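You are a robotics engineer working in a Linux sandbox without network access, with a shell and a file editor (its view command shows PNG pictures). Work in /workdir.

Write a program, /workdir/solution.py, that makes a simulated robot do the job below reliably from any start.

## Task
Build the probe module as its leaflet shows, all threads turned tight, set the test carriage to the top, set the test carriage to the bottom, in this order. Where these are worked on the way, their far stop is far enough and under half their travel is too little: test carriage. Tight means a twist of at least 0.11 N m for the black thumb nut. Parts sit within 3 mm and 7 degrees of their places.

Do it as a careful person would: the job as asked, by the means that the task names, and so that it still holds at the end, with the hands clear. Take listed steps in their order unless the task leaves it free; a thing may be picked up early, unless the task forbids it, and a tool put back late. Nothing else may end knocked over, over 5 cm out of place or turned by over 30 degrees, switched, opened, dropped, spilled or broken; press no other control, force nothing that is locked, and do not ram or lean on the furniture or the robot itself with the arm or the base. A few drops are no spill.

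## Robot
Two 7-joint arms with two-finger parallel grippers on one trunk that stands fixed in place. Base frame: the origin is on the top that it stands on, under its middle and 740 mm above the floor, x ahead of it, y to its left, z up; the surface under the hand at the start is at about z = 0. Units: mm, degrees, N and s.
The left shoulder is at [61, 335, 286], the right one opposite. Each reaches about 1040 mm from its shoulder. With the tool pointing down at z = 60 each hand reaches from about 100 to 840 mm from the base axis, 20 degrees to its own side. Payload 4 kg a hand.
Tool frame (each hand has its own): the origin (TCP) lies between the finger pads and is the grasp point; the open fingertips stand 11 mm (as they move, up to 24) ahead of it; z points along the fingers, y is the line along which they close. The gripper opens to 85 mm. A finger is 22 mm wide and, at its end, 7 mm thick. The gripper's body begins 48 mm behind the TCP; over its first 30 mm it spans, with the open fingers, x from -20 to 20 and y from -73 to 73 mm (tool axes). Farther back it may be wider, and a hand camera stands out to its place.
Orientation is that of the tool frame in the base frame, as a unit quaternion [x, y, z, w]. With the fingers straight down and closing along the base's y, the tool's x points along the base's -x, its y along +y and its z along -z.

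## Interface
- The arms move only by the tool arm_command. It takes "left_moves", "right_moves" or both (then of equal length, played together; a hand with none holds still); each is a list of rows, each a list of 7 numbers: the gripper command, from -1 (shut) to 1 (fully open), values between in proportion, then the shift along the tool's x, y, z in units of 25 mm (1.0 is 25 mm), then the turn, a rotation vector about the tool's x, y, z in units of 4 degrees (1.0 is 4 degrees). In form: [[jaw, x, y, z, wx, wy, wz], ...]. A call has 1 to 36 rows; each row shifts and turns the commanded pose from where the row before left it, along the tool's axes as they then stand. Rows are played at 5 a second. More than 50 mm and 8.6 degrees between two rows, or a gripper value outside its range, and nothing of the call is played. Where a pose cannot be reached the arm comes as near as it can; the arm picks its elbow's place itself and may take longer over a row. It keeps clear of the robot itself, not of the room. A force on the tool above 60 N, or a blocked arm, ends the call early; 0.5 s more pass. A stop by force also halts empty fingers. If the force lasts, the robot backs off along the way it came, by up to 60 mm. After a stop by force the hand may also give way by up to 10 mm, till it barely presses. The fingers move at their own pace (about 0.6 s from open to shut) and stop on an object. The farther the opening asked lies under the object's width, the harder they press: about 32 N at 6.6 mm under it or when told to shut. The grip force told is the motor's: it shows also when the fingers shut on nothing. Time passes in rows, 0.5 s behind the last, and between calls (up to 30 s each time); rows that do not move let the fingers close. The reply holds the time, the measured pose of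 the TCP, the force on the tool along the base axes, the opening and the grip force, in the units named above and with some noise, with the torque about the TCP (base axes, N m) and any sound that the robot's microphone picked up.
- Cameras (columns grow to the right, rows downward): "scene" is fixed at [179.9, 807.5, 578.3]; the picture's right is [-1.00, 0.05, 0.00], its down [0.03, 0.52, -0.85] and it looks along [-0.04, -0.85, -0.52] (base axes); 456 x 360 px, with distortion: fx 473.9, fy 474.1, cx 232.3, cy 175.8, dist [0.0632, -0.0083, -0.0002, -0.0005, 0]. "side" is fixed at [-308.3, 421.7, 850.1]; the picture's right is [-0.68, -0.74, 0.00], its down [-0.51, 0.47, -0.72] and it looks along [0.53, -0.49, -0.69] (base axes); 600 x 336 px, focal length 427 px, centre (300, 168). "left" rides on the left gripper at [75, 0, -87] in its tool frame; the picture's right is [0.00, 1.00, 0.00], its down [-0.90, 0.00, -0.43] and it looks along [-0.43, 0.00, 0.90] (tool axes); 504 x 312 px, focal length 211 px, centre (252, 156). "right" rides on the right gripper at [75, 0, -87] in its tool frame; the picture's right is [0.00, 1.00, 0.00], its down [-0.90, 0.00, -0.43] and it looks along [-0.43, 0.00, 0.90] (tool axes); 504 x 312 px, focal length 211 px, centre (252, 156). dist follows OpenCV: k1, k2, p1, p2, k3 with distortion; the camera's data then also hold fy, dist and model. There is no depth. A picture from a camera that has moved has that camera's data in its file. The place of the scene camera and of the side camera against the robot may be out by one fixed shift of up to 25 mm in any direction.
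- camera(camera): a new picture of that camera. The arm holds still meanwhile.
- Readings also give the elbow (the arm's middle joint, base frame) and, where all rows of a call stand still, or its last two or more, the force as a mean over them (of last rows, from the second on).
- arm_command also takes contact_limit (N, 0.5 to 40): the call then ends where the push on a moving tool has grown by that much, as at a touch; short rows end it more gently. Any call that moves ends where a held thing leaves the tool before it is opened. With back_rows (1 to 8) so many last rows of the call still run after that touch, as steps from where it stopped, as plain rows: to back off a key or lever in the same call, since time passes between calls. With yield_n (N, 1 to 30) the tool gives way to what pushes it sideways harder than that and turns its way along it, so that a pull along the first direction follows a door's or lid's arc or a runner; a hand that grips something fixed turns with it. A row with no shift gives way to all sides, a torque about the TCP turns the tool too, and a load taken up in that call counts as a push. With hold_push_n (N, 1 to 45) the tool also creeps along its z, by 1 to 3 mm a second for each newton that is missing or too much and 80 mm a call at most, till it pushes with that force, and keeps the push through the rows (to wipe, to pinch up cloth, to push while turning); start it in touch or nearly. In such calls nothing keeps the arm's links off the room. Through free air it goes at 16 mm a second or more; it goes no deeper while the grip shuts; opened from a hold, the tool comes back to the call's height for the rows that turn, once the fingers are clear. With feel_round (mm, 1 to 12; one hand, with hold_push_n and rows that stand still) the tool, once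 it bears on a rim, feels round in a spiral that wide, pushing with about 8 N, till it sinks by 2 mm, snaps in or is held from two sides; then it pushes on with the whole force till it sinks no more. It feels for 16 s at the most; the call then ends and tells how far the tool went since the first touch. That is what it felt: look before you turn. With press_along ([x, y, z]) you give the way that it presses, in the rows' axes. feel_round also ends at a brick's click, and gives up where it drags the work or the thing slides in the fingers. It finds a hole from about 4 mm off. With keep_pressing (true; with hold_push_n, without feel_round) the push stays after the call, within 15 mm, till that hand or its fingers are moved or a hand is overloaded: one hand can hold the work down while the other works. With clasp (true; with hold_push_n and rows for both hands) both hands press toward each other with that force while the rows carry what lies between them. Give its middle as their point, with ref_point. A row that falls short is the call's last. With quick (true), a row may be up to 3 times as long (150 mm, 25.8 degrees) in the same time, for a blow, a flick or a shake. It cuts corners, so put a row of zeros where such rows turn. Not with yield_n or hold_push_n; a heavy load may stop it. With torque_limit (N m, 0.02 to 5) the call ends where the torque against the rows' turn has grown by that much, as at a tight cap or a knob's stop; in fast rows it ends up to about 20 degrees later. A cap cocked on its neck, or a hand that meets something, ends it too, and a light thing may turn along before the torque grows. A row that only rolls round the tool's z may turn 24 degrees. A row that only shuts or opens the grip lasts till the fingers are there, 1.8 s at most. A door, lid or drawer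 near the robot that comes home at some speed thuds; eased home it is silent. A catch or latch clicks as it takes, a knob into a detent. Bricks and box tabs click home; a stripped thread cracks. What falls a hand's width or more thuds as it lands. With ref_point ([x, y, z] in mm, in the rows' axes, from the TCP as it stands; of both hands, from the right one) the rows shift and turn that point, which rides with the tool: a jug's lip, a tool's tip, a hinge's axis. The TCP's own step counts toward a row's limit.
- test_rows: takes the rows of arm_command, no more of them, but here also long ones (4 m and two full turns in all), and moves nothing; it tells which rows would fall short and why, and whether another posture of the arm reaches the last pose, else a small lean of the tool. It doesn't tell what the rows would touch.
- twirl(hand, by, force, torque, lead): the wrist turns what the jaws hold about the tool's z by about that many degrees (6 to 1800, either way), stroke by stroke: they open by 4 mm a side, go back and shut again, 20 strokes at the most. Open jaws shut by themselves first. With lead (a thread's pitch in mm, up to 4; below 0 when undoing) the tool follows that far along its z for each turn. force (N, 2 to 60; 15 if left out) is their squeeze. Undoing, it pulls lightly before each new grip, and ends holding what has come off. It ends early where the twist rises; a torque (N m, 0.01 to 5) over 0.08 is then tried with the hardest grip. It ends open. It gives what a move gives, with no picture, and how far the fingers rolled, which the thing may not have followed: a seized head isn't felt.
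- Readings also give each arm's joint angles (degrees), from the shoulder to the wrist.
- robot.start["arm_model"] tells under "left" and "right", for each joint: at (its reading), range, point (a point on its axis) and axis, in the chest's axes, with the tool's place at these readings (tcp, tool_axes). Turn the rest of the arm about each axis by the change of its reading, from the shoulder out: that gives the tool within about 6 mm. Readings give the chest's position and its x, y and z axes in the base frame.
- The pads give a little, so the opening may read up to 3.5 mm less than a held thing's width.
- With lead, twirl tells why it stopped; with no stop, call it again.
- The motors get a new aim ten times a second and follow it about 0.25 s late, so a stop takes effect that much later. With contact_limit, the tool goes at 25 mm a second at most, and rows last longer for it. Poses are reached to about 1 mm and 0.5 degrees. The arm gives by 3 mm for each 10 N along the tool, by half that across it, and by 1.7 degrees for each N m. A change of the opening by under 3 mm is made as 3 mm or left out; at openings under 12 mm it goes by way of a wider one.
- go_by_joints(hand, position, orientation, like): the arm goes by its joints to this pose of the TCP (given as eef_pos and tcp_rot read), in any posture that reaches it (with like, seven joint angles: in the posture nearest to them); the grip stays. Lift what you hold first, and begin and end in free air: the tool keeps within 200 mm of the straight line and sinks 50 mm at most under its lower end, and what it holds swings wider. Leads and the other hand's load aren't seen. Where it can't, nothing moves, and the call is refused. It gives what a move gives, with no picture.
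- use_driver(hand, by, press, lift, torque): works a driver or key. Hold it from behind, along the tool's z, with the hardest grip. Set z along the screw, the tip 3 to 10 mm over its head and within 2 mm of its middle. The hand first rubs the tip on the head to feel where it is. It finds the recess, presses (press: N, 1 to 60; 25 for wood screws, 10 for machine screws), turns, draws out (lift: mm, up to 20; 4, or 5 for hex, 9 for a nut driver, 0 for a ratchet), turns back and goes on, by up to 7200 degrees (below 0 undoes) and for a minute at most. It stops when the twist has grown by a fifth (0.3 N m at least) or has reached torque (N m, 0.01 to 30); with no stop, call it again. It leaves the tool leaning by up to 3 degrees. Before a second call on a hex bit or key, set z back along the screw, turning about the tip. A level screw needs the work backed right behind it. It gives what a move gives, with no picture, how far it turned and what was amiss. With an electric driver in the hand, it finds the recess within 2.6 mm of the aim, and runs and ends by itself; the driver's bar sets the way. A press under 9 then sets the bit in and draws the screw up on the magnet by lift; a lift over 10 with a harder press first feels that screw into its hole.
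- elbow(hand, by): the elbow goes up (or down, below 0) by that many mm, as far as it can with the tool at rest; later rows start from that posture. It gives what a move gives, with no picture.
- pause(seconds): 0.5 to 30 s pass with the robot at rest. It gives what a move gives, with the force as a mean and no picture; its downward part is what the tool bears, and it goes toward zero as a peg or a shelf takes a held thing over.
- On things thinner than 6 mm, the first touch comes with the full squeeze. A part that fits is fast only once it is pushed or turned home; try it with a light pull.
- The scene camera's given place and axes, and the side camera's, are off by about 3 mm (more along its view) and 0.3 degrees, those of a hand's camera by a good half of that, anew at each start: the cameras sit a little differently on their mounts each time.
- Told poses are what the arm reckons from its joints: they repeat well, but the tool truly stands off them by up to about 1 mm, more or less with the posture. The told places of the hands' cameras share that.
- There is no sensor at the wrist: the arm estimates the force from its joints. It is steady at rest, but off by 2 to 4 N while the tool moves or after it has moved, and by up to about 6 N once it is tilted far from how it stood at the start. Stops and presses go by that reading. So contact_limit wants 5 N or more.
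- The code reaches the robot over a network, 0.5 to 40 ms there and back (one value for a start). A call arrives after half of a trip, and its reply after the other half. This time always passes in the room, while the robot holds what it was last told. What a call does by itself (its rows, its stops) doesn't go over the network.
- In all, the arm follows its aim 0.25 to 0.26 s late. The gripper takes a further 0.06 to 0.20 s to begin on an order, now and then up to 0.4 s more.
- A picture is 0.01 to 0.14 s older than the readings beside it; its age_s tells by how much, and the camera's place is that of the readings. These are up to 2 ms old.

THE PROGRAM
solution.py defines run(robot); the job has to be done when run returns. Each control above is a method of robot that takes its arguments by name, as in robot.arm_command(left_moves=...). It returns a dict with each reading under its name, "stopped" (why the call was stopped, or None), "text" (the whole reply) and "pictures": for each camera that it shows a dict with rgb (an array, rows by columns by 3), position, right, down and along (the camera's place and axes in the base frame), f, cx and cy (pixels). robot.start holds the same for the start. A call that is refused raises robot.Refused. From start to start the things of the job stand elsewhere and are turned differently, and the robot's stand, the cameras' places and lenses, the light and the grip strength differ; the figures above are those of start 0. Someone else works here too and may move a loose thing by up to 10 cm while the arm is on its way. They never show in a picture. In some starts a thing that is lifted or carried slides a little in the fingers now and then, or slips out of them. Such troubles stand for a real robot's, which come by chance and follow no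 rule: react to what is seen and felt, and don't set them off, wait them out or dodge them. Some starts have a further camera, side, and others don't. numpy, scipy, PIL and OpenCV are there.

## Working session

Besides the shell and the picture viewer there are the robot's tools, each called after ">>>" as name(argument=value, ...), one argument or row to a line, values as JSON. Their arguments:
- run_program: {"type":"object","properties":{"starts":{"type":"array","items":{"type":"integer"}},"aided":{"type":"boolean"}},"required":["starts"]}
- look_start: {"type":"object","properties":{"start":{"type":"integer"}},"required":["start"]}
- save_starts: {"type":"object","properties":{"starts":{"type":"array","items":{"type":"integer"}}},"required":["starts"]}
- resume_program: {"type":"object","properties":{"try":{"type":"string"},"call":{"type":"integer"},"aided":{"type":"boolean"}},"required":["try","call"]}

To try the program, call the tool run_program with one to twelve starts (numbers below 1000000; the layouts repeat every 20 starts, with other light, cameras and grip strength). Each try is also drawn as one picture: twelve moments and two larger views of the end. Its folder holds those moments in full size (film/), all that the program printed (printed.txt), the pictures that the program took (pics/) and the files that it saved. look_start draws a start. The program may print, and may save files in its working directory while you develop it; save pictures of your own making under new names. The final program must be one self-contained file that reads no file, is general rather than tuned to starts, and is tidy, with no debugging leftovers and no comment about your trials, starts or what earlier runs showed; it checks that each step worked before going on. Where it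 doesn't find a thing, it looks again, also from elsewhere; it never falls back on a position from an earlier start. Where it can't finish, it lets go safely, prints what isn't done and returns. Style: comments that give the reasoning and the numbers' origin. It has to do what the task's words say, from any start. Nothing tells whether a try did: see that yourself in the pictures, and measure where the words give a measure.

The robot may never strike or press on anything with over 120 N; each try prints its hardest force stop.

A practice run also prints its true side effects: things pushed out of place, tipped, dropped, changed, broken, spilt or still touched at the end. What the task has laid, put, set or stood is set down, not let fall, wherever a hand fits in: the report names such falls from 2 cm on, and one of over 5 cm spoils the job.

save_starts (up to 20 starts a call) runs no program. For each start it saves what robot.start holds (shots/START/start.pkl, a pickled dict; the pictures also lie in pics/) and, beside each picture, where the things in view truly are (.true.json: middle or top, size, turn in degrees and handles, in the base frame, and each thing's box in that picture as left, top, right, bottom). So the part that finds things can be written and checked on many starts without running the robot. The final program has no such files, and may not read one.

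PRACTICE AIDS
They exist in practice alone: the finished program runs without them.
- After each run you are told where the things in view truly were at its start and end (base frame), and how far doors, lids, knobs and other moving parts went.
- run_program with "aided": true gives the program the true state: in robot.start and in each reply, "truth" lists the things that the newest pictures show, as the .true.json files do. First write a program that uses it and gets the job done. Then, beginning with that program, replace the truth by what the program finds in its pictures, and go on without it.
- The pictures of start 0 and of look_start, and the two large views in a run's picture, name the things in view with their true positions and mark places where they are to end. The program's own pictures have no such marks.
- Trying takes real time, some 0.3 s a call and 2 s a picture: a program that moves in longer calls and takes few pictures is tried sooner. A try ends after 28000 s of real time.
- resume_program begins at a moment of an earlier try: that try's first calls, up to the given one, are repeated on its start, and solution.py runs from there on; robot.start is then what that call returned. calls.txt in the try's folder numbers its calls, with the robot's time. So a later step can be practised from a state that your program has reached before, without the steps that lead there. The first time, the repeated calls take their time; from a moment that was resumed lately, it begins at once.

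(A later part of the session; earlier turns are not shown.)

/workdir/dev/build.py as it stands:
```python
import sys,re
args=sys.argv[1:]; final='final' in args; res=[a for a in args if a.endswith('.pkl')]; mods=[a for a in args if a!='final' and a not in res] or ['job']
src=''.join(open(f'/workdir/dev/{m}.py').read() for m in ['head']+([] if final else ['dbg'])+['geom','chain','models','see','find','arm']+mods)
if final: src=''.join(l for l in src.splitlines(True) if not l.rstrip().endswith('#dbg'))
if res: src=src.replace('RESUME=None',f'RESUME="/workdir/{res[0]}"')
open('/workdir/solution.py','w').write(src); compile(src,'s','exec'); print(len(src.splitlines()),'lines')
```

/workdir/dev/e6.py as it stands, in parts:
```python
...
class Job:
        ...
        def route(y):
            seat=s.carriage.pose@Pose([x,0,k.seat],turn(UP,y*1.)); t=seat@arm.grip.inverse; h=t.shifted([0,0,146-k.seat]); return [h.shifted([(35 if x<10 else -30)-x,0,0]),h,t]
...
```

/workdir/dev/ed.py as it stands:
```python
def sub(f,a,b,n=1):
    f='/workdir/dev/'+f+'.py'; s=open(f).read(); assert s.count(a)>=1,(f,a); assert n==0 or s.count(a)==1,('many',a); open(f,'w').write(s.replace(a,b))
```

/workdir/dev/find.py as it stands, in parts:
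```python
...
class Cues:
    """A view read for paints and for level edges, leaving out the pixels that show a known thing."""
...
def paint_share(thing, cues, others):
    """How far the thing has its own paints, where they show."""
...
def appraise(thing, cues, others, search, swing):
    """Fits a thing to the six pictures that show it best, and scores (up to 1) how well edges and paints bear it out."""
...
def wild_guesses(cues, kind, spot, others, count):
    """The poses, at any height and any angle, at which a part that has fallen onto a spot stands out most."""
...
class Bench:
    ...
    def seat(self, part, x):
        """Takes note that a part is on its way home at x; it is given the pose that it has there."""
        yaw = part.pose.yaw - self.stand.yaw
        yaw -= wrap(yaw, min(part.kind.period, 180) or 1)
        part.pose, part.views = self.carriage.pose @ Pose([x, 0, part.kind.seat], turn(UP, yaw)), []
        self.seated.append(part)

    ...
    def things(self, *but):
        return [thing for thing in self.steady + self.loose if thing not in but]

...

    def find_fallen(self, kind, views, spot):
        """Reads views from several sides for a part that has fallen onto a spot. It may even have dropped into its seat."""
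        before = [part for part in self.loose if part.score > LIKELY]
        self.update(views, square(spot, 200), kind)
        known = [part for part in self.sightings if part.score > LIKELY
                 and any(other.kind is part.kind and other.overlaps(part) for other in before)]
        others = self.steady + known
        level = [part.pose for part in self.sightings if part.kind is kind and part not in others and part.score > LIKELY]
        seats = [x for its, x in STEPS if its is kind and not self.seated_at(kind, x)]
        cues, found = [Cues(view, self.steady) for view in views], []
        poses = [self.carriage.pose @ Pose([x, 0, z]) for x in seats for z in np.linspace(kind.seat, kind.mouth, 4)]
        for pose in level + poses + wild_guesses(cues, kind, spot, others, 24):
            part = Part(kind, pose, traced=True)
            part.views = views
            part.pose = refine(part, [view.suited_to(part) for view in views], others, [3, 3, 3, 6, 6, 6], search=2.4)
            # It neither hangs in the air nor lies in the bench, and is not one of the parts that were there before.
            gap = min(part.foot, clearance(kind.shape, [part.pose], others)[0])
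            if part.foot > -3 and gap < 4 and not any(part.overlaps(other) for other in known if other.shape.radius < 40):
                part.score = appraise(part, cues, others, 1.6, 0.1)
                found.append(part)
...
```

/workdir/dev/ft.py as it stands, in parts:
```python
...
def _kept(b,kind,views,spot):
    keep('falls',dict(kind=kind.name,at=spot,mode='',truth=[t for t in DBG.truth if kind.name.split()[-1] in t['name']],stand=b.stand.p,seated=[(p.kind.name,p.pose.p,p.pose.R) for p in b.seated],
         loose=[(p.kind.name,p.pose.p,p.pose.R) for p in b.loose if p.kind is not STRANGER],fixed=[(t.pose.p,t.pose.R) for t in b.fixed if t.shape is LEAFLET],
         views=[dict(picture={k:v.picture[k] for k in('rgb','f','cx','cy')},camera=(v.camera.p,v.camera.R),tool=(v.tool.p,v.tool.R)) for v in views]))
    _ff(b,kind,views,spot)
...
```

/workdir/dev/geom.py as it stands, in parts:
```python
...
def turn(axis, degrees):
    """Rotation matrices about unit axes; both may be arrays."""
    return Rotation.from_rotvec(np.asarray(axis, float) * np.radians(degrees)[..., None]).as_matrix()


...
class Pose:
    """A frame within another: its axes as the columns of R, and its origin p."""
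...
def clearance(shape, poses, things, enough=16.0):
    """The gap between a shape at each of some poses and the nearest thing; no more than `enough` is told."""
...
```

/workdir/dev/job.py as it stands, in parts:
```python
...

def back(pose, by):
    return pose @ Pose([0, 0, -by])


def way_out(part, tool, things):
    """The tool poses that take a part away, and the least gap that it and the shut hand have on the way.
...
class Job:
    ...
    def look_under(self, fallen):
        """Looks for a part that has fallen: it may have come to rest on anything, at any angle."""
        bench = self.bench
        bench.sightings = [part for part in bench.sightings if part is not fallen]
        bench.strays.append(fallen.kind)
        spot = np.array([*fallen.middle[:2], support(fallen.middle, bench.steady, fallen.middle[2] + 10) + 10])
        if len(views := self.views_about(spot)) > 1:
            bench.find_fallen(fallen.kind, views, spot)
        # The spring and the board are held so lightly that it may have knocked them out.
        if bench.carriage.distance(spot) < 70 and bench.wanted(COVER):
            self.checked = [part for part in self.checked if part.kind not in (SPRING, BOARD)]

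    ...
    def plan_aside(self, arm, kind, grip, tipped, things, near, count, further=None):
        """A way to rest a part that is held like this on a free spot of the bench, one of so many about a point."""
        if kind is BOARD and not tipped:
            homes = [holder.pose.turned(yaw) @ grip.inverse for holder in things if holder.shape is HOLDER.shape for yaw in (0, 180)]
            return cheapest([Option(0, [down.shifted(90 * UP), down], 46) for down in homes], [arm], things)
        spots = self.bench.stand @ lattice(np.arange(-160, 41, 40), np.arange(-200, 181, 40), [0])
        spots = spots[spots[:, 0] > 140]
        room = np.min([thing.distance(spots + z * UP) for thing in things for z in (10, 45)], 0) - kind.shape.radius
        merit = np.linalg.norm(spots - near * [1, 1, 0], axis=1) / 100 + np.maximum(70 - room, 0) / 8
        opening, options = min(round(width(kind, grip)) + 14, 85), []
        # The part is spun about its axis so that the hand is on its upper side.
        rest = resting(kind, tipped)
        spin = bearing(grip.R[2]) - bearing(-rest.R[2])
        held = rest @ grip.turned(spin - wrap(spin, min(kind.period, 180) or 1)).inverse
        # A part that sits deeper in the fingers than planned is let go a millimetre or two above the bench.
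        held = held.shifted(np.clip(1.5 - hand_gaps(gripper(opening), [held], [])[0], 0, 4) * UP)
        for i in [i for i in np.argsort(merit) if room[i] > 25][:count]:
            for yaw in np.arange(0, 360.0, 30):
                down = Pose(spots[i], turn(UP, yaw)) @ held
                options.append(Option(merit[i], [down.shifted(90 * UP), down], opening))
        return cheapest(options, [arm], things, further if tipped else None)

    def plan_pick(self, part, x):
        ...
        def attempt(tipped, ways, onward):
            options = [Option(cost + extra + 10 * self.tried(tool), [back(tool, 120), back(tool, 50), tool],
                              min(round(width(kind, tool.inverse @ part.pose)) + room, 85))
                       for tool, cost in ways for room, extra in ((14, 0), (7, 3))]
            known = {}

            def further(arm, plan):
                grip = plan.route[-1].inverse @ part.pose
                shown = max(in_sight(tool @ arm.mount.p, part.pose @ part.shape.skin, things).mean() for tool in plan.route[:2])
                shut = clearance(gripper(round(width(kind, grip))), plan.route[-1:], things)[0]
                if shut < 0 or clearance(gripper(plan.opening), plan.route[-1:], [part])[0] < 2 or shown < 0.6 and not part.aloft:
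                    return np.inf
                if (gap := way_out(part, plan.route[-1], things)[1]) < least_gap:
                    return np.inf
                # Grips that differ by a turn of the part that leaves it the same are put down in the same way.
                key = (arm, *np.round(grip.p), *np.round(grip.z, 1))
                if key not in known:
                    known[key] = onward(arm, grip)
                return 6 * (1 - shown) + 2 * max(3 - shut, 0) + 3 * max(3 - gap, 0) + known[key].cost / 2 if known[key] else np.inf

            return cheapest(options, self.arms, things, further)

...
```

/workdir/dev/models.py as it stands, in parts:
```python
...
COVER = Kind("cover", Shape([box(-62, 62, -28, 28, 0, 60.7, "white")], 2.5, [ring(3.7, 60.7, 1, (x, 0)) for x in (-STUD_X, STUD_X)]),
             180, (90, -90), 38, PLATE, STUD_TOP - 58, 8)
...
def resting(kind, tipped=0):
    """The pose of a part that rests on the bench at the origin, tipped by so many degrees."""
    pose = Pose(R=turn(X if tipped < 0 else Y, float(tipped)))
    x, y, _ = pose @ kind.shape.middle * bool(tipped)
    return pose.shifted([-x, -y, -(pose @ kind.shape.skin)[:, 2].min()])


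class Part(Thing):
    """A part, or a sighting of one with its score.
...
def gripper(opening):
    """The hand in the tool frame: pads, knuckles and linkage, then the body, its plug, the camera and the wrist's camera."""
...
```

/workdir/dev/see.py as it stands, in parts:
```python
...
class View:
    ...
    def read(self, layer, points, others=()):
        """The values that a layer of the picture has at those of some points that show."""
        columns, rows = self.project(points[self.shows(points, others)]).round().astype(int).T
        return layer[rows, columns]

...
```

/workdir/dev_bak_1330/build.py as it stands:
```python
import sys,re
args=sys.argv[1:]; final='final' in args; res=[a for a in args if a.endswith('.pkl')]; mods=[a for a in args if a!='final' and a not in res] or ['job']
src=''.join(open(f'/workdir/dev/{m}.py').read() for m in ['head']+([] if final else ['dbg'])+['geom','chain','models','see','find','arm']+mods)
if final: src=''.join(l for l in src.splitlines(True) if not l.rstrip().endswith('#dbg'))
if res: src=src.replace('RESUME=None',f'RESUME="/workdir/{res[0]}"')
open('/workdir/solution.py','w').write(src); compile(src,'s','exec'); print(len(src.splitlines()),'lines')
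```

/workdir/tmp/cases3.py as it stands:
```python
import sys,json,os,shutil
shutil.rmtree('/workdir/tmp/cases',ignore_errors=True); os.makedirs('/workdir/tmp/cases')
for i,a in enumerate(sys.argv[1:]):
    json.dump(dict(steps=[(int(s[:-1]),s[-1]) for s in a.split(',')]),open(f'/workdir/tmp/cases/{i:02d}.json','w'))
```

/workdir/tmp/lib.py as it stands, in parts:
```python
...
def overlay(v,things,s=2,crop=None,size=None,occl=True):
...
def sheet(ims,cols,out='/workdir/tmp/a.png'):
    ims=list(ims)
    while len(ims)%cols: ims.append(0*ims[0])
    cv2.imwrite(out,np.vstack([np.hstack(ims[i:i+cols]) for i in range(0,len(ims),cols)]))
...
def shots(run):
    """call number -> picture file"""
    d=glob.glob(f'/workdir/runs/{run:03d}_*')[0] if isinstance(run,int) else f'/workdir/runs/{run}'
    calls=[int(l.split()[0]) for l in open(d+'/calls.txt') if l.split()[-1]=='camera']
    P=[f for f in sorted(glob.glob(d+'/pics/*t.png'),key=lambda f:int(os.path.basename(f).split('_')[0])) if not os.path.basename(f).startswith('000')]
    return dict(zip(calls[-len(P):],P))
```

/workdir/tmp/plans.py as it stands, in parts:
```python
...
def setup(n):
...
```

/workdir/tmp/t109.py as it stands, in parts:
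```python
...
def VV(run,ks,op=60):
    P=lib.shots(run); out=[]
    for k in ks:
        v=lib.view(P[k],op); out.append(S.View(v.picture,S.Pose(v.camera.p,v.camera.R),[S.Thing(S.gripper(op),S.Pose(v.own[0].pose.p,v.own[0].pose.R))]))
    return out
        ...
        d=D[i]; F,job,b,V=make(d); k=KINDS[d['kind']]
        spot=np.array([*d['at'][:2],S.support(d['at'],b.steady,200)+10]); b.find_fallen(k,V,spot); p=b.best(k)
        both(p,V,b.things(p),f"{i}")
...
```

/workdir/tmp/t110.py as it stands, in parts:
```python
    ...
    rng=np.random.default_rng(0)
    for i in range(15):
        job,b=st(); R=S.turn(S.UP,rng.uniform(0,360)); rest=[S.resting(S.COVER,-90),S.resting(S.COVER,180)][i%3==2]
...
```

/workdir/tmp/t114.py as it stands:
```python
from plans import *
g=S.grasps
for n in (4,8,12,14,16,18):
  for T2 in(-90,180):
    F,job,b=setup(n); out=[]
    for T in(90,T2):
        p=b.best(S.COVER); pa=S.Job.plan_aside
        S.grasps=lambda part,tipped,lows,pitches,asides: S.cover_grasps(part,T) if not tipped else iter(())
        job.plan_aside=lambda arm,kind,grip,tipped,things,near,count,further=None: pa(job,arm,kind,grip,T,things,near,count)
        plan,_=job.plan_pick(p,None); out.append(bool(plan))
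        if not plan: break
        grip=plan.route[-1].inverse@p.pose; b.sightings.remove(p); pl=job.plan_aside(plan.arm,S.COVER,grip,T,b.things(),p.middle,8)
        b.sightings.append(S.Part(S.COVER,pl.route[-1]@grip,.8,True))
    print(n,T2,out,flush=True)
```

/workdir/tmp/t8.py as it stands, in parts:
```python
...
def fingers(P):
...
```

```bash
cd /workdir && cat > /tmp/e.py <<'EOF'
from ed import sub
sub('job', """                if shut < 0 or clearance(gripper(plan.opening), plan.route[-1:], [part])[0] < 2 or shown < 0.6 and not part.aloft:
                    return np.inf
                if (gap := way_out(part, plan.route[-1], things)[1]) < least_gap:
                    return np.inf
""", """                if shut < 0 or shown < 0.6 and not part.aloft or (gap := way_out(part, plan.route[-1], things)[1]) < least_gap:
                    return np.inf
""")
sub('job', """                       for tool, cost in ways for room, extra in ((14, 0), (7, 3))]
""", """                       for tool, cost in ways if not too_deep(part, tool) for room, extra in ((14, 0), (7, 3))]
""")
sub('job', """def back(pose, by):""", """def too_deep(part, tool):
    \"\"\"Whether a part reaches in between the links that carry the fingers. They close in from 24 mm behind the TCP.\"\"\"
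    x, _, z = (tool.inverse @ part.pose @ part.shape.skin).T
    return ((np.abs(x) < 20) & (z < -24)).any()


def back(pose, by):""")
sub('job', """        # A part that sits deeper in the fingers than planned""", """        if held.tilt < 112:
            return None
        # A part that sits deeper in the fingers than planned""")
sub('job', "bench.find_fallen(fallen.kind, views, spot)", "bench.find_fallen(fallen, views, spot)")
sub('find', """    def find_fallen(self, kind, views, spot):
        \"\"\"Reads views from several sides for a part that has fallen onto a spot. It may even have dropped into its seat.\"\"\"
        before = [""", """    def find_fallen(self, fallen, views, spot):
        \"\"\"Reads views from several sides for a part that has fallen onto a spot. It may even have dropped into its seat.\"\"\"
        kind, before = fallen.kind, [""")
sub('find', "        for pose in level + poses + wild_guesses(", "        for pose in [fallen.pose] + level + poses + wild_guesses(")
EOF
cd dev && PYTHONPATH=. python /tmp/e.py && cd .. && python dev/build.py && cd tmp && sed -i 's/b.find_fallen(k,V,spot)/b.find_fallen(S.Part(k,S.Pose(spot+300*S.UP)),V,spot)/' t94.py t108.py t109.py && cat > t113.py <<'EOF'
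from t109 import *
S.true=lambda *a:[]; S.note=print
F,job,b=setup(12); b.sightings=[p for p in b.sightings if p.kind is not S.COVER]
P=lib.shots('048_start72'); ks=list(P)[-4:]; V=VV('048_start72',ks)
cues=[S.Cues(v,b.steady) for v in V]
p=S.Part(S.COVER,S.Pose([184,177,0],S.turn(S.UP,90.))@S.resting(S.COVER,90),traced=True)
print(S.appraise(p,cues,b.things(),4,4),S.paint_share(p,cues,b.steady),p.middle)
lib.sheet([lib.overlay(v,[p],s=1) for v in V],2)
for q in S.wild_guesses(cues,S.COVER,np.array([184,177,10.]),b.things(),8): print((q@S.COVER.shape.middle).round(),q.R[2].round(1),round(q.yaw))
EOF
export OMP_NUM_THREADS=1 OPENBLAS_NUM_THREADS=1; python t113.py & (sed -i 's/for i in range(15)/for i in range(12)/' t110.py; python t110.py | cut -c1-110 > /tmp/o.txt; grep -c NONE /tmp/o.txt; head -30 /tmp/o.txt); wait
```

```text
2566 lines
0
[(array([ 311., -132.,   28.]), array([-0., -1.,  0.]), np.float64(0.67))] 0.616649065
[ 310.89 -131.58   28.01] [-0.73  0.68  0.  ] True 0.6168422377202213
  pick [ 311. -132.   28.] [-0. -1.  0.] left yaw -133 lean 25 open 75 cost 24.6 tipped 90 0s
  pick [ 345. -105.   62.] [-1. -0.  0.] right yaw 90 lean 30 open 70 cost 24.8 tipped 0 0s
  pick [ 305. -105.   30.] [-0. -0.  1.] left yaw -60 lean 0 open 70 cost 2.6 tipped None 0s
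0
  pick [ 267. -184.   28.] [ 0. -1.  0.] left yaw 49 lean 25 open 75 cost 16.3 tipped 90 0s
  pick [ 345. -105.   62.] [-1. -0.  0.] right yaw 90 lean 30 open 70 cost 24.8 tipped 0 0s
  pick [ 305. -105.   30.] [-0. -0.  1.] left yaw -60 lean 0 open 70 cost 2.6 tipped None 0s
1
  pick [ 404. -199.   28.] [ 0. -1.  0.] left yaw 6 lean 25 open 75 cost 17.1 tipped 90 0s
  pick [ 345. -145.   62.] [-1. -0.  0.] left yaw -0 lean 45 open 70 cost 18.9 tipped None 0s
2
  pick [208.  92.  30.] [-0.  0. -1.] left yaw -51 lean 5 open 70 cost 5.7 tipped 180 0s
  pick [ 305. -105.   30.] [-0.  0. -1.] left yaw -30 lean 25 open 70 cost 17.6 tipped 90 0s
  pick [ 345. -105.   62.] [ 1. -0.  0.] right yaw 90 lean 30 open 70 cost 24.8 tipped 0 0s
  pick [ 305. -105.   30.] [0. 0. 1.] left yaw -60 lean 0 open 70 cost 2.6 tipped None 0s
3
  pick [449. 192.  28.] [ 0. -1.  0.] left yaw 63 lean 25 open 75 cost 17.9 tipped 90 0s
  pick [ 345. -145.   62.] [ 1. -0.  0.] left yaw 90 lean 45 open 70 cost 15.5 tipped None 0s
4
  pick [ 297. -146.   28.] [ 0. -1.  0.] left yaw 67 lean 25 open 75 cost 16.3 tipped 90 0s
  pick [ 345. -105.   62.] [-1.  0.  0.] right yaw 90 lean 30 open 70 cost 24.8 tipped 0 0s
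  pick [ 305. -105.   30.] [-0.  0.  1.] left yaw -60 lean 0 open 70 cost 2.6 tipped None 0s
5
  pick [331. -76.  30.] [-0.  0. -1.] left yaw 80 lean 25 open 70 cost 17.0 tipped 90 0s
  pick [ 345. -145.   62.] [1. 0. 0.] right yaw -180 lean 35 open 70 cost 20.8 tipped 0 0s
  pick [ 345. -145.   30.] [-0.  0.  1.] left yaw 90 lean 0 open 70 cost 3.2 tipped None 0s
6
  pick [284. -43.  28.] [ 0. -1.  0.] left yaw -5 lean 25 open 75 cost 16.5 tipped 90 0s
0.5890231756990917 0.3734679588427146 [183.46 175.99  62.  ]
[153. 264. 140.] [-0.   0.3  0.9] 0
[172. 259. 145.] [0.1 0.2 1. ] 0
[177. 259. 135.] [-0.1  0.2  1. ] 0
[158. 259. 130.] [0.2 0.  1. ] -10
[187. 264. 155.] [0.1 0.5 0.9] 2
[187. 259. 135.] [-0.5  0.1  0.9] 9
[168. 264. 140.] [0.4 0.2 0.9] -7
[153. 259. 135.] [0.3 0.1 0.9] -9
```

View /workdir/tmp/a.png

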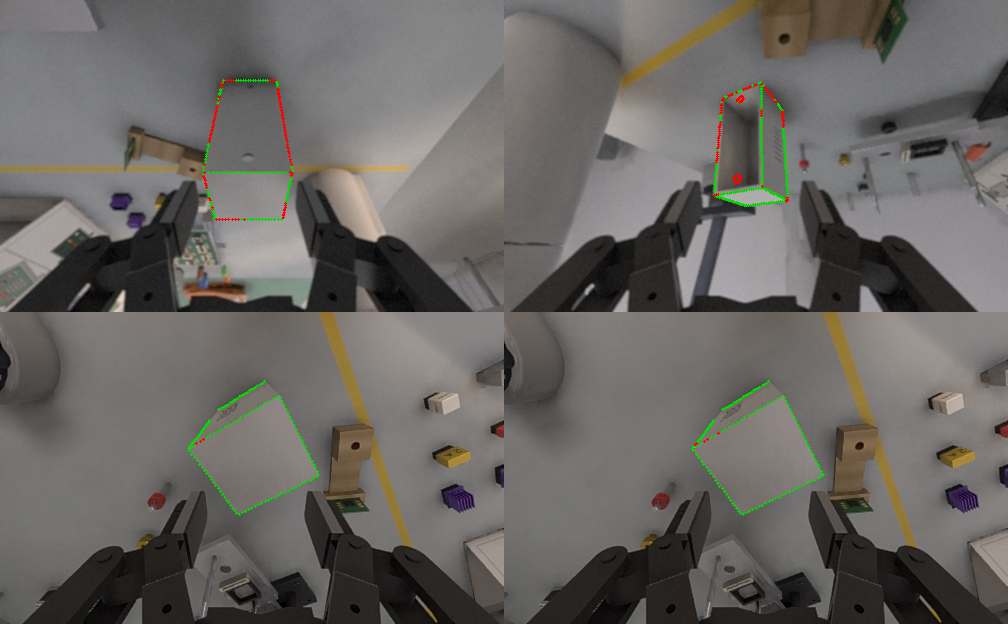

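```bash
cd /workdir && sed -i 's/cover_grasps(part,T) if not tipped/cover_grasps(part,90) if not tipped/' dev/e18.py && sed -i 's/S.cover_grasps(part,T)/S.cover_grasps(part,90)/' tmp/t114.py && python dev/build.py && cd tmp && export OMP_NUM_THREADS=1 OPENBLAS_NUM_THREADS=1; python t114.py | grep -v lying; cd .. && python dev/build.py job ft e18 && python tmp/cases3.py 8f 8u
```

```text
2566 lines
4 -90 [True, True]
4 180 [True, False]
8 -90 [False]
8 180 [False]
12 -90 [True, True]
12 180 [True, True]
14 -90 [True, True]
14 180 [True, False]
16 -90 [True, True]
16 180 [True, False]
18 -90 [True, True]
18 180 [True, True]
2662 lines
```

>>> run_program(
  starts=[72,78],
  aided=true,
)

```text
start 72: the program crashed; ended at 97 s after 62 calls; force stops 0; side effects: none; picture: runs/049_start72/film.png
truly, at the start (base frame, mm): brass guide bush middle [259.0, -47.0, 10.0], turned -135.0 degrees; red probe plunger middle [202.0, 37.0, 28.0], turned 136.0 degrees; blue coil spring middle [460.0, -106.0, 17.0], turned 50.0 degrees; green sensor board middle [332.0, 228.0, 20.0], turned -114.0 degrees; small square motor middle [276.0, -265.0, 21.0], turned -118.0 degrees; spacer tube middle [224.0, -365.0, 29.0], turned -152.0 degrees; spacer tube middle [382.0, -240.0, 29.0], turned 126.0 degrees; white module cover middle [172.0, 163.0, 30.0], turned -166.0 degrees; yellow encoder wheel middle [286.0, -93.0, 6.0], turned 10.0 degrees; black thumb nut middle [335.0, 38.0, 7.0], turned -60.0 degrees; black thumb nut middle [290.0, -187.0, 7.0], turned 98.0 degrees; test carriage middle [415.0, 53.0, 63.0], slid to 0.0 (shut 0.0, open 150.0); probe module leaflet middle [621.0, -162.0, 133.0], turned -95.0 degrees; purple motor driver middle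 [405.0, 355.0, 13.0], turned -90.0 degrees
truly, at the end (base frame, mm): brass guide bush middle [259.0, -47.0, 10.0], turned -135.0 degrees; red probe plunger middle [202.0, 37.0, 28.0], turned 136.0 degrees; blue coil spring middle [460.0, -106.0, 17.0], turned 50.0 degrees; green sensor board middle [332.0, 228.0, 20.0], turned -114.0 degrees; small square motor middle [276.0, -265.0, 21.0], turned -118.0 degrees; spacer tube middle [224.0, -365.0, 29.0], turned -152.0 degrees; spacer tube middle [382.0, -240.0, 29.0], turned 126.0 degrees; white module cover middle [185.0, 175.0, 28.0], turned -30.0 degrees; yellow encoder wheel middle [286.0, -93.0, 6.0], turned 10.0 degrees; black thumb nut middle [335.0, 38.0, 7.0], turned -60.0 degrees; black thumb nut middle [290.0, -187.0, 7.0], turned 98.0 degrees; test carriage middle [415.0, 53.0, 63.0], slid to 0.0 (shut 0.0, open 150.0); wooden parts holder middle [292.0, 247.0, 12.0], turned -114.0 degrees; white safety link middle [265.0, 355.0, 14.0], turned -90.0 degrees; yellow fuse module middle [335.0, 355.0, 14.0], turned -90.0 degrees; grey terminal block middle [265.0, 420.0, 13.0], turned -90.0 degrees
truly, parts that move: test carriage slides from 0 (shut) to 150 (open) mm: 0 at the start, 0 to 0 on the way, 0 at the end
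Traceback (most recent call last):
  File "solution.py", line 2659, in run
    job.fallen.append(b.best(kind)); job.tries.clear(); job.recover()
                                                        ~~~~~~~~~~~^^
  File "solution.py", line 2515, in recover
    self.look_under(self.fallen[0])
    ~~~~~~~~~~~~~~~^^^^^^^^^^^^^^^^
  File "solution.py", line 1845, in look_under
    bench.find_fallen(fallen, views, spot)
    ~~~~~~~~~~~~~~~~~^^^^^^^^^^^^^^^^^^^^^
  File "solution.py", line 2632, in _kept
    keep('falls',dict(kind=kind.name,at=spot,mode='',truth=[t for t in DBG.truth if kind.name.split()[-1] in t['name']],stand=b.stand.p,seated=[(p.kind.name,p.pose.p,p.pose.R) for p in b.seated],
                           ^^^^^^^^^
AttributeError: 'Part' object has no attribute 'name'

start 78: the program crashed; ended at 108 s after 64 calls; force stops 0; side effects: none; picture: runs/049_start78/film.png
truly, at the start (base frame, mm): brass guide bush middle [212.0, 157.0, 10.0], turned 51.0 degrees; red probe plunger middle [321.0, 128.0, 28.0], turned 84.0 degrees; blue coil spring middle [314.0, 261.0, 17.0], turned -102.0 degrees; green sensor board middle [459.0, 194.0, 20.0], turned -92.0 degrees; small square motor middle [214.0, -31.0, 21.0], turned 128.0 degrees; spacer tube middle [193.0, -345.0, 29.0], turned 30.0 degrees; spacer tube middle [183.0, -254.0, 29.0], turned 25.0 degrees; white module cover middle [366.0, -172.0, 30.0], turned 22.0 degrees; yellow encoder wheel middle [454.0, -58.0, 6.0], turned 96.0 degrees; black thumb nut middle [125.0, -55.0, 7.0], turned -82.0 degrees; black thumb nut middle [385.0, -42.0, 7.0], turned 15.0 degrees; test carriage middle [415.0, 53.0, 63.0], slid to 0.0 (shut 0.0, open 150.0); wooden parts holder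 middle [415.0, 196.0, 12.0], turned -92.0 degrees; yellow fuse module middle [335.0, 355.0, 14.0], turned -90.0 degrees; probe module leaflet middle [626.0, -179.0, 133.0], turned -92.0 degrees; white safety link middle [265.0, 355.0, 14.0], turned -90.0 degrees
truly, at the end (base frame, mm): 
truly, parts that move: test carriage slides from 0 (shut) to 150 (open) mm: 0 at the start, 0 to 0 on the way, 0 at the end
Traceback (most recent call last):
  File "solution.py", line 2659, in run
    job.fallen.append(b.best(kind)); job.tries.clear(); job.recover()
                                                        ~~~~~~~~~~~^^
  File "solution.py", line 2515, in recover
    self.look_under(self.fallen[0])
    ~~~~~~~~~~~~~~~^^^^^^^^^^^^^^^^
  File "solution.py", line 1845, in look_under
    bench.find_fallen(fallen, views, spot)
    ~~~~~~~~~~~~~~~~~^^^^^^^^^^^^^^^^^^^^^
  File "solution.py", line 2632, in _kept
    keep('falls',dict(kind=kind.name,at=spot,mode='',truth=[t for t in DBG.truth if kind.name.split()[-1] in t['name']],stand=b.stand.p,seated=[(p.kind.name,p.pose.p,p.pose.R) for p in b.seated],
                           ^^^^^^^^^
AttributeError: 'Part' object has no attribute 'name'
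```

```bash
cd /workdir && for s in 72 78; do grep "FOUND\|PLAN\|TROUBLE\|FLIP\|near\|shut\|ends\|down\|CHECK\|DONE\|insert\|CASE" runs/049_start$s/log.txt | cut -c1-165; done
```

```text
[   0.0    0 #0] CASE {'steps': [[8, 'f']]}
[   0.0    1 #0] FLIP 90 25
[  10.0    1 #7]   near 0.96 [0. 0. 0. 0. 0. 0.] [0.96] [172.  162.3  30.3] 0.0 -75.7 [([172.0, 163.0, 30.0], 0, -166.0, None)]
[  15.5    1 #10]   shut 56.1 21.5 [ 0.1  0.4 -0.2] [1.3 1.8 0.9]
[  34.5    3 #20]   down [0.1 0.1 0. ] [-0.5  0.6  0. ]
[  39.2    3 #24] FLIP -90 25
[  45.1    3 #29]   ends 2.4 -4.0 []
[  45.1    3 #29]   near 0.5 [] [0.56] [184.2 175.4  62. ] 90.0 91.0 [([184.0, 176.0, 62.0], 90, 1.0, None)]
[  50.6    4 #32]   shut 60.5 22.5 [ 0.3 -0.1  0.6] [1.5 1.2 4.3]
[  69.0    4 #42]   down [-0.4  0.1 -0.1] [-3.4 -0.7  2.7]
[   0.0    0 #0] CASE {'steps': [[8, 'u']]}
[   0.0    1 #0] FLIP 90 25
[  11.2    1 #6]   near 0.83 [ 0.   -0.    0.02  0.    0.    0.  ] [0.85] [ 366.1 -170.9   30.3] 0.0 112.0 [([366.0, -172.0, 30.0], 0, 22.0, None)]
[  17.1    1 #9]   shut 56.1 33.9 [-0.2 -0.2  0.4] [0.6 1.2 2.3]
[  34.1    2 #19]   down [-0.1 -0.5  0.4] [-7.1 -1.2  3.8]
[  39.0    3 #23] FLIP 180 25
[  48.8    4 #29]   ends 0.0 0.0 []
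[  48.8    4 #29]   near 0.82 [] [0.77] [ 304.4 -145.    62. ] 90.0 150.2 [([304.0, -145.0, 62.0], 90, 60.0, None)]
[  54.5    4 #32]   shut 56.1 33.6 [-0.2  0.1  0.2] [ 1.2 -0.4  0.9]
[  77.7    5 #43]   down [ 0.2  0.1 -0.4] [0.6 1.4 3.8]
```

```bash
cd /workdir && grep -n "_kept" -A3 dev/ft.py | cut -c1-200; python - <<'EOF'
s=open('/workdir/dev/ft.py').read()
import re
s=re.sub(r'def _kept\((\w+),kind,views,spot\):', r'def _kept(\1,fallen,views,spot):\n    kind=fallen.kind', s)
s=re.sub(r'\((\w+),kind,views,spot\)', r'(\1,fallen,views,spot)', s)
open('/workdir/dev/ft.py','w').write(s)
EOF
grep -n "def _kept" -A5 dev/ft.py | cut -c1-150; python dev/build.py job ft e18 && python tmp/cases3.py 8f 8u
```

```text
65:def _kept(b,kind,views,spot):
66-    keep('falls',dict(kind=kind.name,at=spot,mode='',truth=[t for t in DBG.truth if kind.name.split()[-1] in t['name']],stand=b.stand.p,seated=[(p.kind.name,p.pose.p,p.pose.R) for p in b.seated],
67-         loose=[(p.kind.name,p.pose.p,p.pose.R) for p in b.loose if p.kind is not STRANGER],fixed=[(t.pose.p,t.pose.R) for t in b.fixed if t.shape is LEAFLET],
68-         views=[dict(picture={k:v.picture[k] for k in('rgb','f','cx','cy')},camera=(v.camera.p,v.camera.R),tool=(v.tool.p,v.tool.R)) for v in views]))
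--
70:Bench.find_fallen=_kept
65:def _kept(b,fallen,views,spot):
66-    kind=fallen.kind
67-    keep('falls',dict(kind=kind.name,at=spot,mode='',truth=[t for t in DBG.truth if kind.name.split()[-1] in t['name']],stand=b.stand.p,seated=[(p.
68-         loose=[(p.kind.name,p.pose.p,p.pose.R) for p in b.loose if p.kind is not STRANGER],fixed=[(t.pose.p,t.pose.R) for t in b.fixed if t.shape 
69-         views=[dict(picture={k:v.picture[k] for k in('rgb','f','cx','cy')},camera=(v.camera.p,v.camera.R),tool=(v.tool.p,v.tool.R)) for v in views
70-    _ff(b,fallen,views,spot)
2663 lines
```

>>> run_program(
  starts=[72,78],
  aided=true,
)

```text
start 72: the program ran to its end; ended at 154 s after 74 calls; force stops 0; side effects: none; picture: runs/050_start72/film.png
truly, at the start (base frame, mm): brass guide bush middle [259.0, -47.0, 10.0], turned -135.0 degrees; red probe plunger middle [202.0, 37.0, 28.0], turned 136.0 degrees; blue coil spring middle [460.0, -106.0, 17.0], turned 50.0 degrees; green sensor board middle [332.0, 228.0, 20.0], turned -114.0 degrees; small square motor middle [276.0, -265.0, 21.0], turned -118.0 degrees; spacer tube middle [224.0, -365.0, 29.0], turned -152.0 degrees; spacer tube middle [382.0, -240.0, 29.0], turned 126.0 degrees; white module cover middle [172.0, 163.0, 30.0], turned -166.0 degrees; yellow encoder wheel middle [286.0, -93.0, 6.0], turned 10.0 degrees; black thumb nut middle [335.0, 38.0, 7.0], turned -60.0 degrees; black thumb nut middle [290.0, -187.0, 7.0], turned 98.0 degrees; test carriage middle [415.0, 53.0, 63.0], slid to 0.0 (shut 0.0, open 150.0); probe module leaflet middle [621.0, -162.0, 133.0], turned -95.0 degrees; purple motor driver middle [405.0, 355.0, 13.0], turned -90.0 degrees
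truly, at the end (base frame, mm): brass guide bush middle [259.0, -47.0, 10.0], turned -135.0 degrees; red probe plunger middle [202.0, 37.0, 28.0], turned 136.0 degrees; blue coil spring middle [460.0, -106.0, 17.0], turned 50.0 degrees; green sensor board middle [332.0, 228.0, 20.0], turned -114.0 degrees; small square motor middle [276.0, -265.0, 21.0], turned -118.0 degrees; spacer tube middle [224.0, -365.0, 29.0], turned -152.0 degrees; spacer tube middle [382.0, -240.0, 29.0], turned 126.0 degrees; white module cover middle [346.0, 55.0, 85.0], turned 90.0 degrees; yellow encoder wheel middle [286.0, -93.0, 6.0], turned 10.0 degrees; black thumb nut middle [335.0, 38.0, 7.0], turned -60.0 degrees; black thumb nut middle [290.0, -187.0, 7.0], turned 98.0 degrees; test carriage middle [415.0, 53.0, 63.0], slid to 0.0 (shut 0.0, open 150.0); probe module leaflet middle [621.0, -162.0, 133.0], turned -95.0 degrees; wooden parts holder middle [292.0, 247.0, 12.0], turned -114.0 degrees; purple motor driver middle [405.0, 355.0, 13.0], turned -90.0 degrees; yellow fuse module middle [335.0, 355.0, 14.0], turned -90.0 degrees
truly, parts that move: test carriage slides from 0 (shut) to 150 (open) mm: 0 at the start, 0 to 0 on the way, 0 at the end

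start 78: the program ran to its end; ended at 126 s after 59 calls; force stops 0; side effects: none; picture: runs/050_start78/film.png
truly, at the start (base frame, mm): brass guide bush middle [212.0, 157.0, 10.0], turned 51.0 degrees; red probe plunger middle [321.0, 128.0, 28.0], turned 84.0 degrees; blue coil spring middle [314.0, 261.0, 17.0], turned -102.0 degrees; green sensor board middle [459.0, 194.0, 20.0], turned -92.0 degrees; small square motor middle [214.0, -31.0, 21.0], turned 128.0 degrees; spacer tube middle [193.0, -345.0, 29.0], turned 30.0 degrees; spacer tube middle [183.0, -254.0, 29.0], turned 25.0 degrees; white module cover middle [366.0, -172.0, 30.0], turned 22.0 degrees; yellow encoder wheel middle [454.0, -58.0, 6.0], turned 96.0 degrees; black thumb nut middle [125.0, -55.0, 7.0], turned -82.0 degrees; black thumb nut middle [385.0, -42.0, 7.0], turned 15.0 degrees; test carriage middle [415.0, 53.0, 63.0], slid to 0.0 (shut 0.0, open 150.0); wooden parts holder middle [415.0, 196.0, 12.0], turned -92.0 degrees; yellow fuse module middle [335.0, 355.0, 14.0], turned -90.0 degrees; probe module leaflet middle [626.0, -179.0, 133.0], turned -92.0 degrees; white safety link middle [265.0, 355.0, 14.0], turned -90.0 degrees
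truly, at the end (base frame, mm): brass guide bush middle [212.0, 157.0, 10.0], turned 51.0 degrees; red probe plunger middle [321.0, 128.0, 28.0], turned 84.0 degrees; blue coil spring middle [314.0, 261.0, 17.0], turned -102.0 degrees; green sensor board middle [459.0, 194.0, 20.0], turned -92.0 degrees; small square motor middle [214.0, -31.0, 21.0], turned 128.0 degrees; spacer tube middle [193.0, -345.0, 29.0], turned 30.0 degrees; spacer tube middle [183.0, -254.0, 29.0], turned 25.0 degrees; white module cover middle [345.0, 55.0, 85.0], turned 90.0 degrees; yellow encoder wheel middle [454.0, -58.0, 6.0], turned 96.0 degrees; black thumb nut middle [125.0, -55.0, 7.0], turned -82.0 degrees; black thumb nut middle [385.0, -42.0, 7.0], turned 15.0 degrees; test carriage middle [415.0, 53.0, 63.0], slid to 0.0 (shut 0.0, open 150.0); wooden parts holder middle [415.0, 196.0, 12.0], turned -92.0 degrees; probe module leaflet middle [626.0, -179.0, 133.0], turned -92.0 degrees; white safety link middle [265.0, 355.0, 14.0], turned -90.0 degrees; yellow fuse module middle [335.0, 355.0, 14.0], turned -90.0 degrees
truly, parts that move: test carriage slides from 0 (shut) to 150 (open) mm: 0 at the start, 0 to 0 on the way, 0 at the end
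```

```bash
cd /workdir && for s in 72 78; do grep "FOUND\|PLAN\|TROUBLE\|FLIP\|near\|shut\|ends\|down\|CHECK\|DONE\|insert\|CASE" runs/050_start$s/log.txt | tail -n +11 | cut -c1-150; done
```

```text
[ 116.1  159 #48]   ends 0.0 0.0 []
[ 116.1  159 #48]   near 0.62 [] [0.68] [184. 175.  62.] 90.0 -89.5 [([184.0, 176.0, 62.0], 90, 0.0, None)]
[ 121.6  159 #51]   shut 56.1 21.9 [ 0.1 -0.2  0.3] [0.1 1.4 1.9]
[ 142.2  160 #64]   insert [-0.3  0.   1.9] [-2.7  0.8  1.3]
[ 154.3  160 #74] CHECK cover [ 0.   0.  -0.5] 0.86 0.59 else [0.7 0.  8. ] 0.24 [ 0.7  0.8 -0.2] left 30 [345.2  54.4  85.2] [([346.0, 55.0, 85.0], 0
[ 154.3  160 #74] DONE cover [([346.0, 55.0, 85.0], 0, 90.0, None)]
[  98.0  147 #38]   shut 56.1 34.1 [ 0.  -0.3  0.2] [0.6 2.  1.6]
[ 115.5  148 #50]   insert [-0.4 -0.1  0.4] [-2.7  3.3  6.1]
[ 125.8  148 #59] CHECK cover [ 0.  0. -1.] 0.93 0.5 else [0.7 0.  7.5] 0.33 [-0.   0.   0.1] left 150 [346.1  54.6  84.9] [([345.0, 55.0, 85.0], 0, 9
[ 125.8  148 #59] DONE cover [([345.0, 55.0, 85.0], 0, 90.0, None)]
```

```bash
cd /workdir && for s in 72 78; do grep "FOUND\|PLAN\|TROUBLE\|FLIP\|near\|shut\|ends\|down\|CASE" runs/050_start$s/log.txt | head -n 11 | cut -c1-150; done
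```

```text
[   0.0    0 #0] CASE {'steps': [[8, 'u']]}
[   0.0    1 #0] FLIP 90 25
[  10.1    1 #7]   near 0.95 [0. 0. 0. 0. 0. 0.] [0.96] [172.1 162.1  30.3] 0.0 -75.7 [([172.0, 163.0, 30.0], 0, -166.0, None)]
[  15.7    1 #10]   shut 56.1 21.5 [0.2 0.  0.1] [1.9 1.2 1.9]
[  34.9    3 #20]   down [-0.3  0.2  0.1] [-1.   0.7 -0.3]
[  39.6    7 #24] NOFLIP
[  73.1  156 #41] FOUND cover [-160.6  120.9   61.6] 90 90 0.58 foot -0.5 level 0 next 0.1 [184.4 175.9  61.6] [([184.0, 176.0, 62.0], 90, 0.0, None)]
[  73.1  156 #41]   ends 9.3 -5.4 []
[  73.1  157 #41] PLAN cover [184.4 175.9  62. ] 90 -90 0.58 left yaw -90 lean 45 open 70 cost 20.5 tipped None [ 45.  57. -57.  91.  34. 103. 156.] [
[ 112.8  159 #46] PLAN cover [184.4 175.9  62. ] 90 -90 0.58 left yaw -90 lean 45 open 70 cost 14.5 tipped None [ 45.  57. -57.  91.  34. 103. 156.] [
[ 116.1  159 #48]   ends 0.0 0.0 []
[   0.0    0 #0] CASE {'steps': [[8, 'f']]}
[   0.0    1 #0] FLIP 90 25
[  11.4    1 #6]   near 0.3 [0.   0.   0.   0.01 0.01 0.02] [0.08] [ 366.2 -171.5   30.4] 0.0 112.0 [([440.0, -158.0, 30.0], 0, 21.0, None)]
[  16.4    3 #10] NOFLIP
[  53.6  145 #30] FOUND cover [ 110.6 -210.    29.4] 1 112 0.79 foot -1.2 level 1 next 0.57 [ 455.6 -155.    29.4] [([455.0, -155.0, 30.0], 0, 21.0, N
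[  53.6  145 #30]   ends 5.7 -0.9 []
[  53.6  146 #30] PLAN cover [ 455.6 -155.    30.4] 0 112 0.79 left yaw 112 lean 0 open 70 cost 2.5 tipped None [51. 49. -0. 54.  0. 77. 18.] [([455.0
[  90.1  147 #33] PLAN cover [ 455.6 -155.    30.4] 0 112 0.79 left yaw 112 lean 0 open 70 cost 0.8 tipped None [51. 49. -0. 54.  0. 77. 18.] [([455.0
[  92.7  147 #35]   ends 0.0 0.0 []
[  92.7  147 #35]   near 0.9 [] [0.88] [ 455.6 -156.9   30.3] 0.0 111.4 [([455.0, -155.0, 30.0], 0, 21.0, None)]
[  98.0  147 #38]   shut 56.1 34.1 [ 0.  -0.3  0.2] [0.6 2.  1.6]
```

```bash
cd /workdir && cp -r dev dev_bak_1955 && python dev/build.py final && awk 'length>120' solution.py | wc -l && awk 'length>120 {print FILENAME":"FNR": "length}' solution.py | awk '{print $2}' | sort -n | uniq -c | tail -30 | tr '\n' ' '; python -m pyflakes solution.py 2>&1 | head; python -m pycodestyle --version 2>&1 | head -1; wc solution.py; for m in geom chain models see find arm job; do grep -v '#dbg$' dev/$m.py | awk -v m=$m 'length>120{n++} END{print m,n}'; done
```

```text
2459 lines
84
     17 121      11 122       6 123      11 124       8 125       4 126       4 127       4 128       4 129       2 130       4 131       3 132       3 133       1 134       1 139       1 148 
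python3.13: No module named pyflakes
python3.13: No module named pycodestyle
  2459  16478 128563 solution.py
geom 1
chain 
models 6
see 7
find 23
arm 12
job 35
```

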